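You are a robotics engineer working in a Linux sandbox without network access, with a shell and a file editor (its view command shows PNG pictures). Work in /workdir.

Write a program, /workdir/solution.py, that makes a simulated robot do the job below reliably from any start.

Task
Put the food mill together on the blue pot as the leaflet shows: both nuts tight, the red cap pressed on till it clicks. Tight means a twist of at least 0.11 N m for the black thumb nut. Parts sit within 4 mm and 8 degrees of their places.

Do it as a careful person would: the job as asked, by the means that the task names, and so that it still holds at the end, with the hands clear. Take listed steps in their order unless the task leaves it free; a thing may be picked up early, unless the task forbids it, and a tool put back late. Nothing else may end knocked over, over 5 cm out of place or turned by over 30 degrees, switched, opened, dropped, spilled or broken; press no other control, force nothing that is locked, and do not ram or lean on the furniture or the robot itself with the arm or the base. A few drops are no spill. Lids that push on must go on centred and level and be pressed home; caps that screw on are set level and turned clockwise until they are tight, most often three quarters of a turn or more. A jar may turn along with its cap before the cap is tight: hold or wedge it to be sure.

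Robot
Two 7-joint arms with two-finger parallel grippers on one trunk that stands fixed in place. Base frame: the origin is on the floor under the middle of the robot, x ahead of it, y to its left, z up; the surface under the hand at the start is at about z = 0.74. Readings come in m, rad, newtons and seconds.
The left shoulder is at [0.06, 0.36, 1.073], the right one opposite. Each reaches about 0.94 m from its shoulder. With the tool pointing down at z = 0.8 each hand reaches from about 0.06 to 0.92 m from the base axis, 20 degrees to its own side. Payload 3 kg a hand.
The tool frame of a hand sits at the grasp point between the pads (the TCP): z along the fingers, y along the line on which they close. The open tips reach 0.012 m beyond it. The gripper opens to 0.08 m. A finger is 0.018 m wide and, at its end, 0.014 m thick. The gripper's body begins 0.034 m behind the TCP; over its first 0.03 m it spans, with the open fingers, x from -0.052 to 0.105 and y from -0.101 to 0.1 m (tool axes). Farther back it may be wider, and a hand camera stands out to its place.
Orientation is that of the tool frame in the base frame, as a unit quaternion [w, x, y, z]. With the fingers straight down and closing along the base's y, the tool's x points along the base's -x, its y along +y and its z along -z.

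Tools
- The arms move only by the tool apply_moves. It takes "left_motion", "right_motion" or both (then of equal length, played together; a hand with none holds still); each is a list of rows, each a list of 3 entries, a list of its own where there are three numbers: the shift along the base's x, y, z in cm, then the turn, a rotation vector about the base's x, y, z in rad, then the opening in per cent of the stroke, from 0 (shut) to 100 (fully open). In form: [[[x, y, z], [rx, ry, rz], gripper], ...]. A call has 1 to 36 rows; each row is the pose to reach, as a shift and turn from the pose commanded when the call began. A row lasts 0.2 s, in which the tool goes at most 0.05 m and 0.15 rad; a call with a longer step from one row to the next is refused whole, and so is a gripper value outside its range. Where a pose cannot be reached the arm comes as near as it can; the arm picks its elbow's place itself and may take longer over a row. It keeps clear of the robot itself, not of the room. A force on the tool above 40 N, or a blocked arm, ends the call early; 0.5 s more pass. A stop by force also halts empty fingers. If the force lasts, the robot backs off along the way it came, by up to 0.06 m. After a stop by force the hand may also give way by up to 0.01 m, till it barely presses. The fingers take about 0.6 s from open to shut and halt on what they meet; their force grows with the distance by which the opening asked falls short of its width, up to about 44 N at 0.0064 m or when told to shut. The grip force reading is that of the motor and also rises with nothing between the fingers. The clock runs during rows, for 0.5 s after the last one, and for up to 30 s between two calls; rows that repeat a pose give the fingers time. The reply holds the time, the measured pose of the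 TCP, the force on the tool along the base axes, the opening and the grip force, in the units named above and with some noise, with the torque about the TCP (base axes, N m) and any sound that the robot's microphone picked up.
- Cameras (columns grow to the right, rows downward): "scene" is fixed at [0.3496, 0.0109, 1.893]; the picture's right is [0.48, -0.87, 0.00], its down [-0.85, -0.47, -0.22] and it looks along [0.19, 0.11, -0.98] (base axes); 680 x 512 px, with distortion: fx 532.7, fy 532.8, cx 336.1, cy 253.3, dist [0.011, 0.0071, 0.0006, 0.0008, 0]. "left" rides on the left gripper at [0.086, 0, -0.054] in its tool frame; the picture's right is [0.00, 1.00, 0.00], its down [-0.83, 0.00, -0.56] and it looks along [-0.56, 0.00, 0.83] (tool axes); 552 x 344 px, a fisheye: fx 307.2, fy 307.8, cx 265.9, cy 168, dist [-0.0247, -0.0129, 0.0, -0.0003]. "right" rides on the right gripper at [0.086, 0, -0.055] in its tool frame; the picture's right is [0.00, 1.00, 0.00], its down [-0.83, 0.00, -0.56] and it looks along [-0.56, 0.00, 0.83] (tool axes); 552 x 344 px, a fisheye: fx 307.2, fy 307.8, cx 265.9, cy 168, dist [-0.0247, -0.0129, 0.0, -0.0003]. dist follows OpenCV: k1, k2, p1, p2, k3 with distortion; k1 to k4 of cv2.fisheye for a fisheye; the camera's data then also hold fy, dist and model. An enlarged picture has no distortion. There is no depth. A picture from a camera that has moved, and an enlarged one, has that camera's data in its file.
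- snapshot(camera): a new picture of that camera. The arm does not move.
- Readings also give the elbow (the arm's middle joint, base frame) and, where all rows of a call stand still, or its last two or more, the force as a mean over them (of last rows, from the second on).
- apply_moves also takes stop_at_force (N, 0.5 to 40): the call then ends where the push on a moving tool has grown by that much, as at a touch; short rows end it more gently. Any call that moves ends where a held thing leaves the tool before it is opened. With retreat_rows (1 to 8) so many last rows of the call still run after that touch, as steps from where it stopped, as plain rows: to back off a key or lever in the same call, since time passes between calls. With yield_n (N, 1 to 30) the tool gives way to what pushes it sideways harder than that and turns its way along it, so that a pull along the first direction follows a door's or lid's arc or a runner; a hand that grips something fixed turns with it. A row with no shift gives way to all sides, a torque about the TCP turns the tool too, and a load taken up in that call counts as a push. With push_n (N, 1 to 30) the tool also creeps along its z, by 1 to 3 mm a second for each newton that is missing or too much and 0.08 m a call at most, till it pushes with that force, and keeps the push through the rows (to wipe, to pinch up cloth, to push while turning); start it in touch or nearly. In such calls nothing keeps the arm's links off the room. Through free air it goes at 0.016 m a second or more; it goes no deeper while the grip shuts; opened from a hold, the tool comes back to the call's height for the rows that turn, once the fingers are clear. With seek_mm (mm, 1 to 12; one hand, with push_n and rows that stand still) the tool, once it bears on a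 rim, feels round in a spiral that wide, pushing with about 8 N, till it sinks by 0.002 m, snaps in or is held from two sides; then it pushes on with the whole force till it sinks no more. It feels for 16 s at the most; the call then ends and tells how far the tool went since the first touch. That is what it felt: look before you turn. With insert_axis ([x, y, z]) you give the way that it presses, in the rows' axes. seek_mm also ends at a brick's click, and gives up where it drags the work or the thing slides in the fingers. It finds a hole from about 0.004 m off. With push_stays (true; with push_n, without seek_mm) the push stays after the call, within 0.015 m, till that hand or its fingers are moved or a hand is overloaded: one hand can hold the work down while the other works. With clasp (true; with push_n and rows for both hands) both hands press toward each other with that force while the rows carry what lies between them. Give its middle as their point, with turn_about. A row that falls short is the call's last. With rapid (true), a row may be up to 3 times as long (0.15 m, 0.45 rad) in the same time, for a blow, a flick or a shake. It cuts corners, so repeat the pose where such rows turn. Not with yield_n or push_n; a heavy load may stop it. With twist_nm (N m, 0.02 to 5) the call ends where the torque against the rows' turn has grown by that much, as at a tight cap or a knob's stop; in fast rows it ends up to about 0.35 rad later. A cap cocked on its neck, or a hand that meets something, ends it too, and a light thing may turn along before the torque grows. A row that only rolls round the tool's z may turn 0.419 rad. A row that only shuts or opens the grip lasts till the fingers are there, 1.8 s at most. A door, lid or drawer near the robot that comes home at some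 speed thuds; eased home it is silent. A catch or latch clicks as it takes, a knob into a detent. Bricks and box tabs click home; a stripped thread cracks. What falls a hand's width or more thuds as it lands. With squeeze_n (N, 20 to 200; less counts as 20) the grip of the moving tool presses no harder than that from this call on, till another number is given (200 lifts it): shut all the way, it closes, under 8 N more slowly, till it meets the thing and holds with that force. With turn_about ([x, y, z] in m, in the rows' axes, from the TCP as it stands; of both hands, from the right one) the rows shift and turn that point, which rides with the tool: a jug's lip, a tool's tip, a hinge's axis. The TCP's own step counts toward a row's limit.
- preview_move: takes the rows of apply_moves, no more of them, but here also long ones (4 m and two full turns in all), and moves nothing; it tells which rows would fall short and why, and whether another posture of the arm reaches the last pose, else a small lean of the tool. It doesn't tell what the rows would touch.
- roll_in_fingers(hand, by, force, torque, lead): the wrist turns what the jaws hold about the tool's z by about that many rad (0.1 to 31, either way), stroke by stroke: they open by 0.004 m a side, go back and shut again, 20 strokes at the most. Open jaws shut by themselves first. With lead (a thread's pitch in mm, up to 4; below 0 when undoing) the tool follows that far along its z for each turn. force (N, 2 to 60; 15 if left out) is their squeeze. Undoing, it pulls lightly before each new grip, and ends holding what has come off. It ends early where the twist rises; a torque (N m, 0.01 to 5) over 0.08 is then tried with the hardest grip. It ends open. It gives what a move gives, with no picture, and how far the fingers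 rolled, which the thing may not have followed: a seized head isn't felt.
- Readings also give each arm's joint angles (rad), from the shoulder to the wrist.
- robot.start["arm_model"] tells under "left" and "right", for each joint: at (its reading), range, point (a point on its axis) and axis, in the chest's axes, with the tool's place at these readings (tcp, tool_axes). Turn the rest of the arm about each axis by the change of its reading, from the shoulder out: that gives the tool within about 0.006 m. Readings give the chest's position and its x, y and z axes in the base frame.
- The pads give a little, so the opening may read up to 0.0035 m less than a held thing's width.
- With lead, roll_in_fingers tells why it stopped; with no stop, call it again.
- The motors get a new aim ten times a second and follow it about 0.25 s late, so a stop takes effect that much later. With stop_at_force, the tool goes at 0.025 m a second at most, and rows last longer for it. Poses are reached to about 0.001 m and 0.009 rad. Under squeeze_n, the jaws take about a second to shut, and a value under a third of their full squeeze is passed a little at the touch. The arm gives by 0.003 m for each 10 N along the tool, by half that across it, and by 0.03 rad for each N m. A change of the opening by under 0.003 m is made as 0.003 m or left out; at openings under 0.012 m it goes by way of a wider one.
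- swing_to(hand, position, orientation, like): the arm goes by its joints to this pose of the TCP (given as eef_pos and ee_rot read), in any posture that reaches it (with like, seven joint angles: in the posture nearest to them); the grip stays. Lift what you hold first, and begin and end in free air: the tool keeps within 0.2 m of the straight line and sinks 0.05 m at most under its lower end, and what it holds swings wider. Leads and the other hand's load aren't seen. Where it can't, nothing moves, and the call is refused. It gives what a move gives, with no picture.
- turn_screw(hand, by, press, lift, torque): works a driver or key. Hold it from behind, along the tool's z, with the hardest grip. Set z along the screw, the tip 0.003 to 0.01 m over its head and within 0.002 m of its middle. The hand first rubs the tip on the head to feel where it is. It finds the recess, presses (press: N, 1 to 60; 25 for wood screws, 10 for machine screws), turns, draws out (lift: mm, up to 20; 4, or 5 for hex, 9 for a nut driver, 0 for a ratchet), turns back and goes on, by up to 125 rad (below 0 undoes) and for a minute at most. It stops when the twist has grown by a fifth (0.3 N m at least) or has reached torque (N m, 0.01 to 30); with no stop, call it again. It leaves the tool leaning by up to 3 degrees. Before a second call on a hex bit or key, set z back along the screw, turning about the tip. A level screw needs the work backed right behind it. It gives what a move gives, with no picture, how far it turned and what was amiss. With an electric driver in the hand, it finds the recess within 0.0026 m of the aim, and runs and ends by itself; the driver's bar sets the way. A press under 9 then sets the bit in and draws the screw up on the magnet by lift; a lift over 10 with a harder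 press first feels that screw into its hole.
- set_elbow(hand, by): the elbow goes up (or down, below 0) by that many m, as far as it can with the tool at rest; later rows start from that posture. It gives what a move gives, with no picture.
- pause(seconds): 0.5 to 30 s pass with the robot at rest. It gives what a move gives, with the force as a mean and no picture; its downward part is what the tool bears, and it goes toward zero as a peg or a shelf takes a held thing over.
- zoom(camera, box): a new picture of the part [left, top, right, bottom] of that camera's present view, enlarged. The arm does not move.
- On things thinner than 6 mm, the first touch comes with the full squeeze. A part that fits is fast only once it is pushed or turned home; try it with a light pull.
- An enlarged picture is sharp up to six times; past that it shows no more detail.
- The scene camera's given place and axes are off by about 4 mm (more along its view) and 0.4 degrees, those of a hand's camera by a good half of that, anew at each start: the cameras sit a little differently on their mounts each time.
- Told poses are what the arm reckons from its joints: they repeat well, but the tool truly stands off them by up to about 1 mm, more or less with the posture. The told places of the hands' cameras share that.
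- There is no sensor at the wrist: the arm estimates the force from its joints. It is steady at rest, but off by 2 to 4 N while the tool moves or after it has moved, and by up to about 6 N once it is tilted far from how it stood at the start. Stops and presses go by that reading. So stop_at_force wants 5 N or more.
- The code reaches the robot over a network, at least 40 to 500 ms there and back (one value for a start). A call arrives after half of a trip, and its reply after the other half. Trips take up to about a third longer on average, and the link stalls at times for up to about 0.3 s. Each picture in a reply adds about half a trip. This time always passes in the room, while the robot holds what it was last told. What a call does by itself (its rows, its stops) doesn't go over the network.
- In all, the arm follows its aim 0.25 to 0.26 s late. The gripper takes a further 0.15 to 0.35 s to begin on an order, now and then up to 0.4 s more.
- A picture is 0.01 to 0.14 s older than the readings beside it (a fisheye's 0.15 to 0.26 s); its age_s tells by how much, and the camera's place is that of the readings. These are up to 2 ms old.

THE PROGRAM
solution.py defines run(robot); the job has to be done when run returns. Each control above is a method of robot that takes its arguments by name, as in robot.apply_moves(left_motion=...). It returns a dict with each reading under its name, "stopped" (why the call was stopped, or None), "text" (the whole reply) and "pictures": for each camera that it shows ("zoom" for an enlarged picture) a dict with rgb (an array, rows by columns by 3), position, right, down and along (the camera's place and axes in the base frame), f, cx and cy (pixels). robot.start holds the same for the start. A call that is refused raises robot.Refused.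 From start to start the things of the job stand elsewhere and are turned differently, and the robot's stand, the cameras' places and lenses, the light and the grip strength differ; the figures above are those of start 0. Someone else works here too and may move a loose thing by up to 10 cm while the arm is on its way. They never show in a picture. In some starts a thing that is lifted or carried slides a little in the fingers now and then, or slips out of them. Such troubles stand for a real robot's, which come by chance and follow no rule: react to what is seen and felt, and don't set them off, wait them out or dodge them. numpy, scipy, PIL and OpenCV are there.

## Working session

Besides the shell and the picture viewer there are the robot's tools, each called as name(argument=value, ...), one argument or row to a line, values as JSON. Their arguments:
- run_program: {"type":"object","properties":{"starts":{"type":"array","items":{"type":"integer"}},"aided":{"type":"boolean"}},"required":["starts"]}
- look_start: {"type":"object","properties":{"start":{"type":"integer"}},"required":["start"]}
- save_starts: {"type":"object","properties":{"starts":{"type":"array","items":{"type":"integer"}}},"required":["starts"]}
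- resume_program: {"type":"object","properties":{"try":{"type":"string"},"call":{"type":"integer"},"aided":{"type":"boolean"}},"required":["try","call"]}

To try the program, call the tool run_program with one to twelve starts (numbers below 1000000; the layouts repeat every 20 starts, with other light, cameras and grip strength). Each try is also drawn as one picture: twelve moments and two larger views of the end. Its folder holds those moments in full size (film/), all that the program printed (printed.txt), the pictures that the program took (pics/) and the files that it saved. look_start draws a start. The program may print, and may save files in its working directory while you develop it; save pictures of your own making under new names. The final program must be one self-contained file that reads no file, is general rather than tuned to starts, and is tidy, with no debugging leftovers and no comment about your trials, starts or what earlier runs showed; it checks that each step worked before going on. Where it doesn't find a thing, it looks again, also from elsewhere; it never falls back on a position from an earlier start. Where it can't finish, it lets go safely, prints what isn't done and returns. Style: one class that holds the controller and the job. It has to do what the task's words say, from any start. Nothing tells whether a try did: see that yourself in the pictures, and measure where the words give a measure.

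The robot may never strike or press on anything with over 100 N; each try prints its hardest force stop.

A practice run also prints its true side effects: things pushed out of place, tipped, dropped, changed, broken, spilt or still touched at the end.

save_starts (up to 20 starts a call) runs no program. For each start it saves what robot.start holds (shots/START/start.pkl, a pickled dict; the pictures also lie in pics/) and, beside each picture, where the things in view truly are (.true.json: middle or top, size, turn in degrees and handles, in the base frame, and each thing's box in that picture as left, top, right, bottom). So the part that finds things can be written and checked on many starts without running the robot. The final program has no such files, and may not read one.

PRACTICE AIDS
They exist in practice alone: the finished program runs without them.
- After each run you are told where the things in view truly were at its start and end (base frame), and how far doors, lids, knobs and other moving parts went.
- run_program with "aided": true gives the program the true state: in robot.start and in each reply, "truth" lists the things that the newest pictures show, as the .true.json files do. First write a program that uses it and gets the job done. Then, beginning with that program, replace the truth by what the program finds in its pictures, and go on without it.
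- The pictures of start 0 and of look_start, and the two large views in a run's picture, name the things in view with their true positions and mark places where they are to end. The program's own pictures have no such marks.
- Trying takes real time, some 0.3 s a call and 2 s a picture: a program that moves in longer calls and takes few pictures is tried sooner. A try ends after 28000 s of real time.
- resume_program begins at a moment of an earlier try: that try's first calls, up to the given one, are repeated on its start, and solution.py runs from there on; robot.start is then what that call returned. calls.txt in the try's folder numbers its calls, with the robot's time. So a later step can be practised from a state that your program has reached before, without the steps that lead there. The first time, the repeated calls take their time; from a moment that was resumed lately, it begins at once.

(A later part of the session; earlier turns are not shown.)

```bash
cd /workdir && cat src/10_geometry.py src/20_models.py
```

```text
"""Put the food mill together on the blue pot, in the order of the leaflet.

Every part is found by fitting a wire model of it to the edges in the hand
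cameras' pictures: on the table, again in the fingers, and once more in its
place. Poses are 4 x 4 matrices in the base frame; lengths are in metres.
"""
from types import SimpleNamespace

import cv2
import numpy as np
from scipy.spatial.transform import Rotation

MM = 0.001
DEG = np.pi / 180
UP = np.array([0.0, 0.0, 1.0])
TOOL_DOWN = np.diag([-1.0, 1.0, -1.0, 1.0])


# ---------------------------------------------------------------- geometry

def pose(position=(0, 0, 0), turn=(0, 0, 0)):
    """The pose at a position, turned by a rotation vector."""
    matrix = np.eye(4)
    matrix[:3, :3] = Rotation.from_rotvec(turn).as_matrix()
    matrix[:3, 3] = position
    return matrix


def shift(x=0.0, y=0.0, z=0.0):
    return pose((x, y, z))


def spin(angle):
    return pose(turn=(0, 0, angle))


def pitch(angle):
    return pose(turn=(0, angle, 0))


def inverse(matrix):
    return np.linalg.inv(matrix)


def carry(matrix, points):
    return np.asarray(points) @ matrix[:3, :3].T + matrix[:3, 3]


def rotvec(matrix):
    return Rotation.from_matrix(matrix[:3, :3]).as_rotvec()


def wrap(angle, period=2 * np.pi):
    return (angle + period / 2) % period - period / 2


def length(vector):
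    return np.linalg.norm(vector, axis=-1)


def tilt_of(matrix):
    return np.arccos(np.clip(matrix[2, 2], -1, 1))


def swing_and_yaw(matrix):
    """Split an orientation into a turn about the vertical and the lean that follows it."""
    axis = np.cross(UP, matrix[:3, 2])
    lean = axis / max(length(axis), 1e-9) * tilt_of(matrix)
    level = pose(turn=-lean) @ matrix
    return lean, np.arctan2(level[1, 0], level[0, 0])


def yaw_of(matrix):
    return swing_and_yaw(matrix)[1]


def levelled(matrix):
    return pose(matrix[:3, 3], (0, 0, yaw_of(matrix)))


def apart(a, b):
    """Horizontal distance between two poses."""
    return length(a[:2, 3] - b[:2, 3])


# ------------------------------------------------------------------ shapes
# Shapes are written in millimetres, with z up from the part's foot. An edge
# sample holds a point, the edge's direction and, for the outline of a round
# wall, its signed radius (the point then lies on the axis).

def curve(points):
    points = np.asarray(points, float)
    along = np.diff(points, axis=0)
    middle = (points[1:] + points[:-1]) / 2
    return np.c_[middle * MM, along / length(along)[:, None], np.zeros(len(along))]


def line(a, b, count):
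    return curve(np.linspace(a, b, count + 1))


def circle(radius, z, count, x=0.0):
    angle = np.linspace(0, 2 * np.pi, count, endpoint=False)
    cos, sin, zero = np.cos(angle), np.sin(angle), np.zeros(count)
    return np.c_[(x + radius * cos) * MM, radius * sin * MM, zero + z * MM, -sin, cos, zero, zero]


def wall(radius, z0, z1, count, x=0.0):
    axis = line((x, 0, z0), (x, 0, z1), count)
    return np.vstack([axis + [0, 0, 0, 0, 0, 0, side * radius * MM] for side in (-1, 1)])


def rectangle(x0, x1, half, z, along, across):
    """A level rectangle, left open at its corners."""
    return np.vstack([line((x0 + 1, y, z), (x1 - 1, y, z), along) for y in (-half, half)]
                     + [line((x, 1 - half, z), (x, half - 1, z), across) for x in (x0, x1)])


def twofold(edges):
    return np.vstack([edges, edges * [-1, -1, 1, -1, -1, 1, 1]])


def ring(z0, z1, outer, inner=-99.0, x=0.0):
    """A round solid; a radius may be a pair, for its lower and its upper end."""
    return "ring", np.r_[z0, z1, np.broadcast_to(outer, 2), np.broadcast_to(inner, 2), x] * MM


def box(x0, x1, y0, y1, z0, z1):
    return "box", np.array([[x0, y0, z0], [x1, y1, z1]]) * MM


def blades(radius, high, low):
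    """Two blades, each winding down from one height to the other over a third of a turn."""
    return "blades", np.array([radius, high, low]) * MM


def gap(solids, points):
    """How far points lie outside a set of solids (below zero inside)."""
    nearest = np.full(points.shape[:-1], np.inf)
    for form, size in solids:
        if form == "box":
            outside = np.maximum(size[0] - points, points - size[1]).max(-1)
        elif form == "blades":
            radius = np.hypot(points[..., 0], points[..., 1])
            turn = wrap(np.arctan2(points[..., 1], points[..., 0]) - 60 * DEG, np.pi) / (60 * DEG)
            above = points[..., 2] - np.interp(turn, (-1, 1), size[1:])
            outside = np.maximum.reduce([radius - size[0], (np.abs(turn) - 1) * radius, above, -4 * MM - above])
        else:
            z0, z1, outer0, outer1, inner0, inner1, x = size
            z = points[..., 2]
            part = np.clip((z - z0) / (z1 - z0), 0, 1)
            radius = np.hypot(points[..., 0] - x, points[..., 1])
            outside = np.maximum.reduce([z0 - z, z - z1, radius - outer0 - part * (outer1 - outer0),
                                         inner0 + part * (inner1 - inner0) - radius])
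        nearest = np.minimum(nearest, outside)
    return nearest


def skin(solids, step):
    """Points spread over the surfaces of solids."""
    def steps(low, high):
        return np.linspace(low, high, int(np.ceil((high - low) / step)) + 1)

    clouds = []
    for form, size in solids:
        if form == "box":
            grid = np.stack(np.meshgrid(*map(steps, size[0], size[1])), -1).reshape(-1, 3)
            clouds.append(grid[gap([(form, size)], grid) > -1e-6])
            continue
        if form == "blades":
            radius, turn = (grid.ravel() for grid in np.meshgrid(steps(0, size[0]), np.linspace(0, 120 * DEG, 25)))
            blade = np.c_[radius * np.cos(turn), radius * np.sin(turn), np.interp(turn, (0, 120 * DEG), size[1:])]
            clouds += [blade, blade * [-1, -1, 1]]
            continue
        z0, z1, outer0, outer1, inner0, inner1, x = size
        for z in steps(z0, z1):
            outer, inner = (np.interp(z, (z0, z1), ends) for ends in ((outer0, outer1), (inner0, inner1)))
            for radius in steps(max(inner, 0), outer) if z == z1 else [outer]:
                angle = steps(0, 2 * np.pi * radius) / max(radius, 1e-9)
                clouds.append(np.c_[x + radius * np.cos(angle), radius * np.sin(angle), np.full(len(angle), z)])
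    return np.vstack(clouds)


def shape(edges, solids, period=0.0, step=4 * MM):
    """Edges to fit, and solids that hide them and take up room.

    The shape looks the same after a turn by period about z (0: after any turn).
    """
    cloud = skin(solids, step)
    low, high = cloud.min(0), cloud.max(0)
    middle = (low + high) / 2
    return SimpleNamespace(edges=np.vstack(edges), groups=edges, solids=solids, cloud=cloud, period=period,
                           middle=middle, height=high[2], radius=length(cloud - middle).max())


def blade_edges():
    turn = np.linspace(0, 120 * DEG, 25)
    rim = np.c_[45.2 * np.cos(turn), 45.2 * np.sin(turn), np.linspace(22.0, 2.2, 25)]
    spokes = [line(end * [0.3, 0.3, 1], end, 10) for end in (rim[0], rim[-1])]
    return [twofold(edge) for edge in [curve(rim)] + spokes]


def knurl(z):
    turn = np.linspace(0, 2 * np.pi, 73)
    radius = 11.35 + 0.43 * np.cos(12 * turn)
    return curve(np.c_[radius * np.cos(turn), radius * np.sin(turn), np.full(73, z)])


SHAPES = {
    "pot": shape(
        [circle(75, 80, 72), circle(72, 80, 72), wall(75, 10, 76, 10)],
        [ring(0, 80, 75, 72), ring(0, 3, 75)]),
    "hopper": shape(
        [circle(86, 60, 72), circle(83, 60, 72), circle(43, 3, 36),
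         twofold(line((112, -12, 59.6), (112, 12, 59.6), 6)),
         twofold(np.vstack([line((90, y, 59.6), (110, y, 59.6), 5) for y in (-13.8, 13.8)])),
         twofold(wall(3, 62, 79, 6, x=98.1))],
        [ring(3, 60, (53, 86), (50, 83)), ring(0, 3, 53, 43), ring(20, 23, 80, 62),
         box(86, 111.8, -13.6, 13.6, 50, 59.6), box(-111.8, -86, -13.6, 13.6, 50, 59.6),
         ring(60, 81, 3, x=98.1), ring(60, 81, 3, x=-98.1)], np.pi),
    "disc": shape(
        [circle(48.5, 3, 72), circle(9, 18, 28), circle(3.45, 18, 20), wall(9, 6, 17, 4)],
        [ring(0, 3, 48.5), ring(3, 18, 9, 3.45)]),
    "paddle": shape(
        blade_edges() + [circle(12.5, 24, 24), wall(12.5, 14, 23, 3), wall(5, 26, 61, 14), wall(3, 75, 84, 6),
                         circle(2, 86.2, 10),
                         twofold(np.vstack([line((3.55, y, 63), (3.55, y, 72), 4) for y in (-3.55, 3.55)]))],
        [ring(0, 13, 3), ring(13, 24, 12.5), ring(24, 62, 5), box(-3.55, 3.55, -3.55, 3.55, 62, 74),
         ring(74, 86, 3), blades(45, 21.8, 2)], np.pi),
    "sleeve": shape(
        [circle(10, 28, 36), circle(5.5, 28, 24), wall(10, 2, 26, 10), circle(10, 0, 24), circle(5.5, 0, 16)],
        [ring(0, 28, 10, 5.5)]),
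    "bar": shape(
        [rectangle(-112, 112, 11, 8, 44, 6), circle(5.55, 8, 20), twofold(circle(3.5, 8, 14, x=98.1))],
        [box(-112, 112, -11, 11, 0, 8)], np.pi),
    "bar on hopper": shape(
        [rectangle(-112, 112, 11, 8, 44, 6), circle(86, 0, 72), circle(83, 0, 72)],
        [box(-112, 112, -11, 11, 0, 8), ring(-57, 0, (53, 86), (50, 83))], np.pi),
    "stud": shape(
        [wall(3, 1, 10.5, 10), circle(2.1, 13, 16), circle(3, 0.1, 16)],
        [ring(0, 11, 3), ring(11, 13, (3, 2.1))]),
    "nut": shape(
        [knurl(16), circle(3.3, 16, 20), wall(11.9, 5, 15, 8), knurl(4.5)[::2],
         circle(8, 0, 28), wall(8, 0.5, 4, 2), circle(3.3, 0, 20)],
        [ring(4.5, 16, 11.2, 3.3), ring(0, 4.5, 8, 3.3)], 30 * DEG),
    "crank": shape(
        [rectangle(-9.7, 9.7, 9.78, 12.08, 7, 7), rectangle(-4, 4, 4, 12.08, 5, 5),
         rectangle(-9.7, 9.7, 9.78, 0.4, 5, 5),
         twofold(np.vstack([line((9.65, y, 1), (9.65, y, 11), 4) for y in (-9.77, 9.77)])),
         np.vstack([line((12, y, 7.3), (58, y, 7.3), 12) for y in (-7.76, 7.76)]),
         np.vstack([line((12, y, 1.63), (58, y, 1.63), 8) for y in (-7.76, 7.76)]),
         wall(11.85, 29, 40, 6, x=55.95), circle(11.7, 42.8, 24, x=55.95), circle(5.9, 7.6, 14, x=55.95)],
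        [box(-9.65, 9.65, -9.75, 9.75, 0, 12), box(9.65, 64, -7.7, 7.7, 1.6, 7.2),
         ring(7, 26, (5, 11.5), x=55.95), ring(26, 42.8, 11.4, x=55.95), ring(42.8, 46, (11, 7), x=55.95)],
        2 * np.pi),
    "cap": shape(
        [circle(10, 14.8, 36), wall(10, 1, 14, 8), circle(10, 0, 28)],
        [ring(0, 14.8, 10), ring(14.8, 18, (10, 2))]),
    "bush": shape(
        [circle(9, 16, 28), circle(3.5, 16, 20)],
        [ring(0, 16, 9, 3.5)]),
    "leaflet": shape(
        [line((1, -205, 2), (1, 205, 2), 30)] + [line((6, y, 6), (62, y, 86), 20) for y in (-210, 210)],
        [box(0.7 * z, 0.7 * z + 12, -210, 210, z, z + 12) for z in range(0, 265, 12)], 2 * np.pi, 12 * MM),
}


CRANK_PROFILE = np.vstack([line((x0, 0, z0), (x1, 0, z1), 9) for x0, z0, x1, z1 in (
    (-11, 0, -11, 12), (-9, 14, 9, 14), (13, 9, 46, 9), (50, 10, 44, 27), (44, 28, 44, 42), (48, 46, 64, 46),
    (68, 42, 68, 22), (62, 0, -8, -1))])


def finger_shape(opening):
    """The edges of both finger tips in the tool frame, to find the camera's mount by."""
    ends = [((8.0, 1.5, 10.4), (8.05, 8.7, 10.5)), ((8.3, 9.9, 10.3), (8.3, 13.6, 10.3)),
            ((8.9, 9.45, 9.6), (9.1, 9.35, -5.0)), ((8.95, 1.7, -5.4), (9.05, 8.6, -5.5)),
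            ((-8.15, 0.7, -5.6), (-8.0, 7.2, -5.85)), ((8.0, 8.0, -5.9), (-7.4, 8.0, -5.9)),
            ((8.85, 14.3, 9.2), (8.9, 14.4, -5.0))]
    edges = np.vstack([line(a, b, int(length(np.subtract(a, b)))) for a, b in ends]) + [0, opening / 2, 0, 0, 0, 0, 0]
    edges = np.vstack([edges, edges * [1, -1, 1, 1, -1, 1, 1]])
    return SimpleNamespace(edges=edges, solids=[], cloud=edges[:, :3], middle=np.zeros(3), radius=0.01)


def finger_solids(opening):
    inner, solids = opening / MM / 2, []
    for y0, y1, z0, z1 in ((0, 15, -6.5, 12), (8, 21, -15, -6.5), (12, 27, -26, -15), (10, 27, -34, -26)):
        solids += [box(-9.5, 9.5, inner + y0, inner + y1, z0, z1), box(-9.5, 9.5, -inner - y1, -inner - y0, z0, z1)]
    return solids


HAND_BODY = [box(-40, 40, -108, 108, -125, -34), box(0, 111, -34, 34, -125, -34), box(-55, 0, -34, 34, -125, -50),
             ring(-260, -100, 60)]
HAND_CORNERS = np.array([(x, side * y, -34) for x, y in ((-52, 28), (105, 28), (-34, 102), (34, 102))
                         for side in (-1, 1)]) * MM
```

```bash
cd /workdir && cat src/30_vision.py src/35_survey.py
```

```text
# ------------------------------------------------------------------ vision
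# A view holds a picture, the camera's pose (x right, y down, z along), its
# lens, and what may stand in the way: pairs of solids and their pose.

def told_camera(picture):
    axes = np.array([picture["right"], picture["down"], picture["along"]]).T
    return pose(picture["position"], Rotation.from_matrix(axes).as_rotvec())


def make_view(picture, camera, blockers=()):
    tone = np.log(picture["rgb"].astype(np.float32) + 20)
    return SimpleNamespace(rgb=picture["rgb"], tone=tone, camera=camera, f=picture["f"],
                           centre=np.array([picture["cx"], picture["cy"]]), blockers=list(blockers), fields={})


def fisheye_pixels(lens, points):
    """Pixels of points given in a hand camera's frame."""
    off_axis = np.hypot(points[..., 0], points[..., 1]) + 1e-12
    angle = np.arctan2(off_axis, points[..., 2])
    scale = angle * np.polyval(list(lens["dist"][::-1]) + [1], angle ** 2) / off_axis
    return np.stack([lens["f"] * scale * points[..., 0] + lens["cx"],
                     lens["fy"] * scale * points[..., 1] + lens["cy"]], -1)


def edge_field(tone, faint=0.02):
    """Edge direction as a doubled angle; its size goes toward 1 on a clear edge."""
    tone = cv2.GaussianBlur(tone, (0, 0), 1.0)
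    gx, gy = (cv2.Sobel(tone, cv2.CV_32F, *order, scale=0.125) for order in ((1, 0), (0, 1)))
    xx, yy, xy = (gx * gx).mean(-1), (gy * gy).mean(-1), (gx * gy).mean(-1)
    return np.stack([xx - yy, 2 * xy], -1) / (xx + yy + faint ** 2)[..., None]


def project(edges, poses, view):
    """Pixels and normals of edge samples, for each of several poses."""
    local = (inverse(view.camera) @ poses).astype(np.float32 if len(poses) > 9 else float)
    turn, edges = local[:, :3, :3].transpose(0, 2, 1), edges.astype(local.dtype)
    points = edges[:, :3] @ turn + local[:, None, :3, 3]
    along = edges[:, 3:6] @ turn
    across = np.cross(along, points)
    walls = edges[:, 6] != 0
    if walls.any():
        radius, side = edges[walls, 6], across[:, walls]
        points[:, walls] += side * (radius / np.sqrt(np.maximum((side ** 2).sum(-1) - radius ** 2, 1e-6)))[..., None]
        across[:, walls] = np.cross(along[:, walls], points[:, walls])
    pixels = points[..., :2] / np.maximum(points[..., 2:], 1e-3) * view.f + view.centre.astype(local.dtype)
    return pixels, across[..., :2] / (np.hypot(across[..., :1], across[..., 1:2]) + 1e-12)


def visible(part, at, view):
    """Which edge samples are in the picture and not hidden."""
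    eye = view.camera[:3, 3]
    points, along = carry(at, part.edges[:, :3]), part.edges[:, 3:6] @ at[:3, :3].T
    side = np.cross(along, points - eye)
    squarely = length(side) / length(points - eye)
    points = points + side / (length(side)[:, None] + 1e-9) * part.edges[:, 6:] * 1.06
    toward = (eye - points) / length(eye - points)[:, None]
    steps = np.r_[np.arange(0.7, 12, 1.0), np.arange(12, 60, 2.0), np.arange(60, 200, 3.0)] * MM
    rays = points[:, None] + toward[:, None] * steps[:, None]
    seen = (squarely > 0.2) & (gap(part.solids, carry(inverse(at), rays)).min(1) > -0.1 * MM)
    rays = rays[:, steps < length(eye - points).max()].astype(np.float32)
    for solids, place in view.blockers:
        seen[seen] = gap(solids, carry(inverse(place), rays[seen])).min(1, initial=1.0) > -0.1 * MM
    pixels = project(part.edges, at[None], view)[0][0]
    return seen & (pixels > 3).all(1) & (pixels < np.array(view.rgb.shape[1::-1]) - 4).all(1)


def moved(poses, steps, frame):
    """Poses after small steps (shift, turn) along the axes of a frame and about its origin."""
    change = np.tile(np.eye(4), (len(steps), 1, 1))
    change[:, :3, :3] = Rotation.from_rotvec(steps[:, 3:]).as_matrix()
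    change[:, :3, 3] = steps[:, :3]
    return frame @ change @ inverse(frame) @ poses


def agreement(edges, poses, view, grain):
    """Summed agreement of edge samples with the picture at a grain in metres, per pose."""
    distance = length(poses[0, :3, 3] - view.camera[:3, 3])
    shrink = 2 ** max(0, round(2 * np.log2(grain * view.f / distance)) / 2)
    if shrink not in view.fields:
        small = cv2.resize(view.tone, None, fx=1 / shrink, fy=1 / shrink, interpolation=cv2.INTER_AREA)
        view.fields[shrink] = np.pad(edge_field(small), ((1, 1), (1, 1), (0, 0)))
    field, sums = view.fields[shrink], []
    for start in range(0, len(poses), 2000):
        pixels, normals = project(edges, poses[start:start + 2000], view)
        index = np.clip((pixels + 0.5) / shrink + 1, 0, np.array(field.shape[1::-1]) - 1).astype(np.int32)
        found = field.reshape(-1, 2)[index[..., 1] * field.shape[1] + index[..., 0]]
        nx, ny = normals[..., 0], normals[..., 1]
        match = np.maximum(found[..., 0] * (nx * nx - ny * ny) + found[..., 1] * 2 * nx * ny, 0)
        sums.append((match ** 3).sum(1))
    return np.concatenate(sums)


def search(part, start, views, spread, frame, tries):
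    """The best step from a pose within a spread, by breeding from coarse to fine."""
    random = np.random.default_rng(0)
    lever = np.r_[1, 1, 1, np.full(3, length(carry(inverse(frame) @ start, part.cloud)).max())]
    grain = np.clip((spread * lever).max() / 6, 0.2 * MM, part.radius / 18)
    steps = random.uniform(-1, 1, (tries, 6)) * spread
    steps[0] = 0
    best = steps[0]
    for generation in range(9):
        if generation % 3 == 0:
            loose = generation == 0 and spread[3:].max() > 20 * DEG
            seen = [visible(part, moved(start, best[None], frame)[0], view) | loose for view in views]
        poses = moved(start, steps, frame)
        thin = 1 + len(steps) // 5000
        score = sum(agreement(part.edges[shown][::thin], poses, view, grain) for view, shown in zip(views, seen))
        parents = steps[np.argsort(-score)[:max(12, len(steps) // (20 if generation < 2 else 10))]]
        best = parents[0]
        count = max(300, len(steps) // 2)
        jitter = random.normal(size=(count, 6)) * np.minimum(grain * 1.2 / lever, spread / 2)
        children = parents[random.integers(len(parents), size=count)] + jitter
        steps = np.vstack([parents, np.clip(children, -spread, spread)])
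        if generation >= 2:
            grain = max(grain * 0.72, 0.12 * MM)
    return best


def nearest_edges(view, pixels, normals, reach):
    """Along each normal, the offset of the likeliest edge and its contrast."""
    offsets = np.arange(-reach - 1.5, reach + 1.6, 0.5)
    profile = 0
    for slide in (-2, -1, 0, 1, 2):
        spots = (pixels + slide * normals[:, ::-1] * [1, -1])[:, None] + offsets[:, None] * normals[:, None]
        spots = spots.astype(np.float32)
        profile = profile + cv2.remap(view.rgb.astype(np.float32), spots[..., 0], spots[..., 1], cv2.INTER_LINEAR,
                                      borderMode=cv2.BORDER_REPLICATE) / 5
    slope = length(profile[:, 4:] - profile[:, :-4])
    contrast = slope / length(profile[:, 4:] + profile[:, :-4] + 40) * 2
    offsets = offsets[3:-3]
    before, here, after = slope[:, :-2], slope[:, 1:-1], slope[:, 2:]
    peaks = (here >= before) & (here > after)
    merit = peaks * np.minimum(contrast[:, 1:-1], 0.15) * np.exp(-(offsets / reach) ** 2)
    row, pick = np.arange(len(pixels)), merit.argmax(1)
    bend = np.minimum((before - 2 * here + after)[row, pick], -1e-6)
    return offsets[pick] + 0.25 * (before - after)[row, pick] / bend, (peaks * contrast[:, 1:-1])[row, pick]


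def polish(part, start, step, views, spread, frame):
    """Draw a step onto the nearest edges; returns the pose and which edge samples were found."""
    probes = np.vstack([np.zeros(6), np.eye(6) * 1e-5])
    for turn, reach in enumerate((5, 4, 3, 2.5, 2.5, 2.5)):
        poses = moved(start, step + probes, frame)
        if turn in (0, 3):
            seen = [part.edges[visible(part, poses[0], view)] for view in views]
        normal, target, found = np.diag(spread ** -2), -step / spread ** 2, []
        for view, edges in zip(views, seen):
            if len(edges) < 8:
                continue
            pixels, normals = project(edges, poses, view)
            offset, contrast = nearest_edges(view, pixels[0], normals[0], reach)
            slope = ((pixels[1:] - pixels[0]) * normals[0]).sum(-1).T / 1e-5
            weight = contrast ** 2 / (contrast ** 2 + 0.05 ** 2) / (1 + (offset / (0.3 * reach)) ** 2) ** 2 / 4
            normal = normal + slope.T @ (slope * weight[:, None])
            target = target + slope.T @ (weight * offset)
            found.extend((np.abs(offset) < 1.3) & (contrast > 0.03))
        step = step + np.linalg.solve(normal, target)
    return moved(start, step[None], frame)[0], found


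def fit(part, start, views, spread, frame=None, tries=1500):
    """Fit a part's pose to views; returns it with the share of its edges that were found.

    The spread bounds the shift and turn from start, along the axes of the frame
    (by default the base's axes, at the part's middle). Views from different
    places never quite agree, so the edges are counted in each by itself.
    """
    spread = np.maximum(np.asarray(spread, float), 1e-7)
    frame = pose(carry(start, part.middle)) if frame is None else frame
    at, found = polish(part, start, search(part, start, views, spread, frame, tries), views, spread, frame)
    if len(views) > 1:
        play = np.r_[np.full(3, 0.1 * MM), np.full(3, 1e-7)]
        found = [hit for view in views for hit in polish(part, at, np.zeros(6), [view], play, frame)[1]]
    return at, (np.mean(found) if len(found) >= 20 else 0.0)


def right_way_round(cap, views):
    """The cap has the same outline from either end, but only its foot shows the dark bore."""
    rim = 14.8 * MM
    sights = [(inverse(cap @ shift(z=rim / 2)) @ view.camera)[:3, 3] for view in views]
    facing, view = max(((sight[2] / length(sight), view) for sight, view in zip(sights, views)),
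                       key=lambda entry: abs(entry[0]))
    end = (cap @ shift(z=rim * (facing > 0)))[None]
    spots = [project(circle(radius, 0, 12), end, view)[0].astype(np.float32) for radius in (1, 6.5)]
    middle, face = (np.median(cv2.remap(view.rgb, spot, None, cv2.INTER_LINEAR)[..., 0]) for spot in spots)
    wrong = abs(facing) > 0.25 and (middle < 0.75 * face) == (facing > 0)
    return cap @ pose((0, 0, rim), (0, np.pi, 0)) if wrong else cap


def looks_like(kind, at, view):
    """Tell the small round parts apart by their colour."""
    if kind not in ("nut", "cap", "sleeve"):
        return True
    part = SHAPES[kind]
    points = carry(inverse(view.camera), carry(at, part.middle))
    middle, size = points[:2] / points[2] * view.f + view.centre, 10 * MM / points[2] * view.f
    rows, columns = np.indices(view.rgb.shape[:2])[:, ::4, ::4]
    radius, colours = np.hypot(columns - middle[0], rows - middle[1]) / size, view.rgb[::4, ::4]
    if not (radius < 0.8).any():
        return False
    own, around = (np.median(colours[zone], 0) + 1.0 for zone in (radius < 0.8, radius > 1.7))
    red, dark = own[0] * own[2] > 1.6 * own[1] ** 2, own[1] < 0.62 * around[1]
    return {"cap": red, "nut": dark and not red, "sleeve": not red and own[2] > 0.62 * around[2]}[kind]


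# --------------------------------------------------------------- table map
# Wide pictures are laid flat on planes at several heights and averaged. What
# truly lies at a height agrees between the pictures; prints and shadows fade.

TABLE = 0.74
BOARD = 8 * MM
CELL = 2 * MM
BINS = 8
ON_THE_POT = {"hopper": 60 * MM, "bar": 120 * MM}
TINTS = {"nut": (-0.33, -0.33, -0.33), "cap": (1.0, -1.0, 0.0), "sleeve": (-0.5, 0.0, 1.5)}
LEANS = {"nut": (0, 180, 90, 50), "cap": (0, 90), "sleeve": (0, 90)}


def table_map(shots, low, high):
    """Edge directions and tints of a region; shots are pairs of a picture and its camera."""
    x, y = np.meshgrid(np.arange(low[0], high[0], CELL), np.arange(low[1], high[1], CELL))
    grid = np.stack([x, y, np.full(x.shape, TABLE)], -1)
    angles = np.arange(BINS) * 2 * np.pi / BINS
    sheets = []
    for picture, camera in shots:
        pixels = fisheye_pixels(picture, carry(inverse(camera), grid)).astype(np.float32)
        clear = (picture["rgb"].shape[1] - 2, picture["cy"] + 0.22 * picture["f"])
        valid = (pixels > 1).all(-1) & (pixels < clear).all(-1)
        valid &= length(grid[..., :2] - camera[:2, 3]) < camera[2, 3] - TABLE
        sharp = 0.4 * CELL * picture["f"] / (camera[2, 3] - TABLE)
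        rgb = cv2.remap(cv2.GaussianBlur(picture["rgb"], (0, 0), sharp), pixels[..., 0], pixels[..., 1],
                        cv2.INTER_LINEAR, borderMode=cv2.BORDER_REPLICATE)
        tone = np.log(rgb.astype(np.float32) + 8)
        edges = np.maximum(edge_field(tone) @ np.float32([np.cos(angles), np.sin(angles)]), 0) ** 3
        tints = (tone - np.log(cv2.medianBlur(rgb, 31).astype(np.float32) + 8)) @ np.float32([*TINTS.values()]).T
        layers = np.dstack([edges, np.clip(tints, 0, 1), np.ones(x.shape)]) * valid[..., None] * 255
        sheets.append((layers.astype(np.uint8), camera[:3, 3]))
    return SimpleNamespace(sheets=sheets, low=np.array(low), size=x.shape, planes={})


def plane(table, height):
    """The averaged layers at a height over the table."""
    key = round(height / (4 * MM))
    if key not in table.planes:
        total = 0
        for layers, eye in table.sheets:
            scale = 1 - key * 4 * MM / (eye[2] - TABLE)
            warp = np.c_[np.eye(2) * scale, (eye[:2] - table.low) / CELL * (1 - scale)]
            total = total + cv2.warpAffine(layers, warp, table.size[::-1]).astype(np.uint16)
        mean = total[..., :-1] * np.float32(255) / (total[..., -1:] + np.float32(150))
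        table.planes[key] = np.ascontiguousarray(mean.astype(np.uint8).transpose(2, 0, 1))
    return table.planes[key]


def peaks(table, score, count):
    """Places of the highest peaks of a score map, with their cells."""
    rows, columns = np.nonzero((score == cv2.dilate(score, np.ones((15, 15), np.uint8))) & (score > 0))
    order = np.argsort(-score[rows, columns])[:count]
    return [(table.low + CELL * np.array([columns[i], rows[i]]), (rows[i], columns[i])) for i in order]


def rest_poses(kind):
    """The ways in which a part commonly stands, relative to the table under it."""
    if kind == "leaflet":
        return [spin(turn) for turn in np.arange(-30, 31, 1.0) * DEG]
    part = SHAPES[kind]
    stances = [shift(z=z) for z in (0, BOARD)]
    if kind in ON_THE_POT:
        stances += [shift(z=ON_THE_POT[kind])]
    if kind == "crank":
        stances += [pose((0, 0, BOARD / 2 + 10 * MM), (side * np.pi / 2, 0, 0)) for side in (-1, 1)]
    if kind == "paddle":
        stances += [shift(z=11 * MM)] + [
            pose((0, 0, z * MM), side * lean * DEG * np.array([np.cos(axis * DEG), np.sin(axis * DEG), 0]))
            for lean, axis, z in ((12, 118, 2), (19, 97, 6), (24, 107, 6)) for side in (-1, 1)]
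    step = (7 if kind == "paddle" else 5) * MM / part.radius
    return [spin(turn) @ stance for turn in np.arange(0, part.period or step, step) for stance in stances]


def outline(kind, stance):
    """Points on a part's edges as they show from above, and the directions of the edges."""
    edges = SHAPES[kind].edges
    edges = edges[(edges[:, 6] == 0) & (np.abs(edges[:, 5]) < 0.9) & (edges[:, 2] > 0.5 * MM)]
    edges = edges[np.linspace(0, len(edges) - 1, 72).astype(int)] if tilt_of(stance) < 80 * DEG else CRANK_PROFILE
    return carry(stance, edges[:, :3]), edges[:, 3:6] @ stance[:3, :3].T


def outline_matches(table, kind, count=6):
    """The likeliest poses of a part, each with its score; every stretch of its outline counts."""
    stances = rest_poses(kind)
    rows, columns = table.size
    best, which = np.zeros(table.size, np.float32), np.zeros(table.size, int)
    for number, stance in enumerate(stances):
        points, along = outline(kind, stance)
        bins = np.round((np.arctan2(along[:, 1], along[:, 0]) / np.pi + 0.5) * BINS).astype(int) % BINS
        sums = np.full((8, rows, columns), 40, np.uint16)
        for i, (x, y) in enumerate(np.round(points[:, :2] / CELL).astype(int)):
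            if abs(x) < columns and abs(y) < rows:
                source = plane(table, points[i, 2])[bins[i], max(y, 0):rows + min(y, 0), max(x, 0):columns + min(x, 0)]
                sums[i // 9, max(-y, 0):rows + min(-y, 0), max(-x, 0):columns + min(-x, 0)] += source
        product = sums.prod(0, dtype=np.float32)
        which[product > best] = number
        best = np.maximum(best, product)
    score = best ** (1 / 8) / (255 * 9)
    return [(score[cell], shift(*place, TABLE) @ stances[which[cell]]) for place, cell in peaks(table, score, count)]


def tint_matches(table, kind, count=25):
    """The likeliest places of a small part, each with its score."""
    height = BOARD / 2 + 0.7 * SHAPES[kind].height
    layer = plane(table, height)[BINS + list(TINTS).index(kind)].astype(np.float32) / 255
    around = np.max([np.roll(cv2.blur(layer, (5, 5)), (round(11 * np.cos(turn)), round(11 * np.sin(turn))), (0, 1))
                     for turn in np.arange(12) * 30 * DEG], 0)
    score = cv2.GaussianBlur(layer, (0, 0), 2.5) - 0.6 * around
    return [(score[cell], shift(*place, TABLE + BOARD / 2)) for place, cell in peaks(table, score, count)]


def free_spots(table, places, earlier):
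    """Flat, empty spots amid the things, each with the radius of its room."""
    outline = np.array([*places, *(spot for spot, _ in earlier)])
    inside = np.zeros(table.size, np.uint8)
    cv2.fillConvexPoly(inside, cv2.convexHull(((outline - table.low) / CELL).astype(np.int32)), 1)
    busy = np.maximum(plane(table, 0)[:BINS].max(0), plane(table, BOARD)[:BINS].max(0)) > 60
    room = cv2.distanceTransform((~busy).astype(np.uint8), cv2.DIST_L2, 5) * CELL * inside
    rows, columns = np.nonzero(room[::10, ::10] > 25 * MM)
    return [(table.low + CELL * 10 * np.array([column, row]), room[10 * row, 10 * column])
            for row, column in zip(rows, columns)]
```

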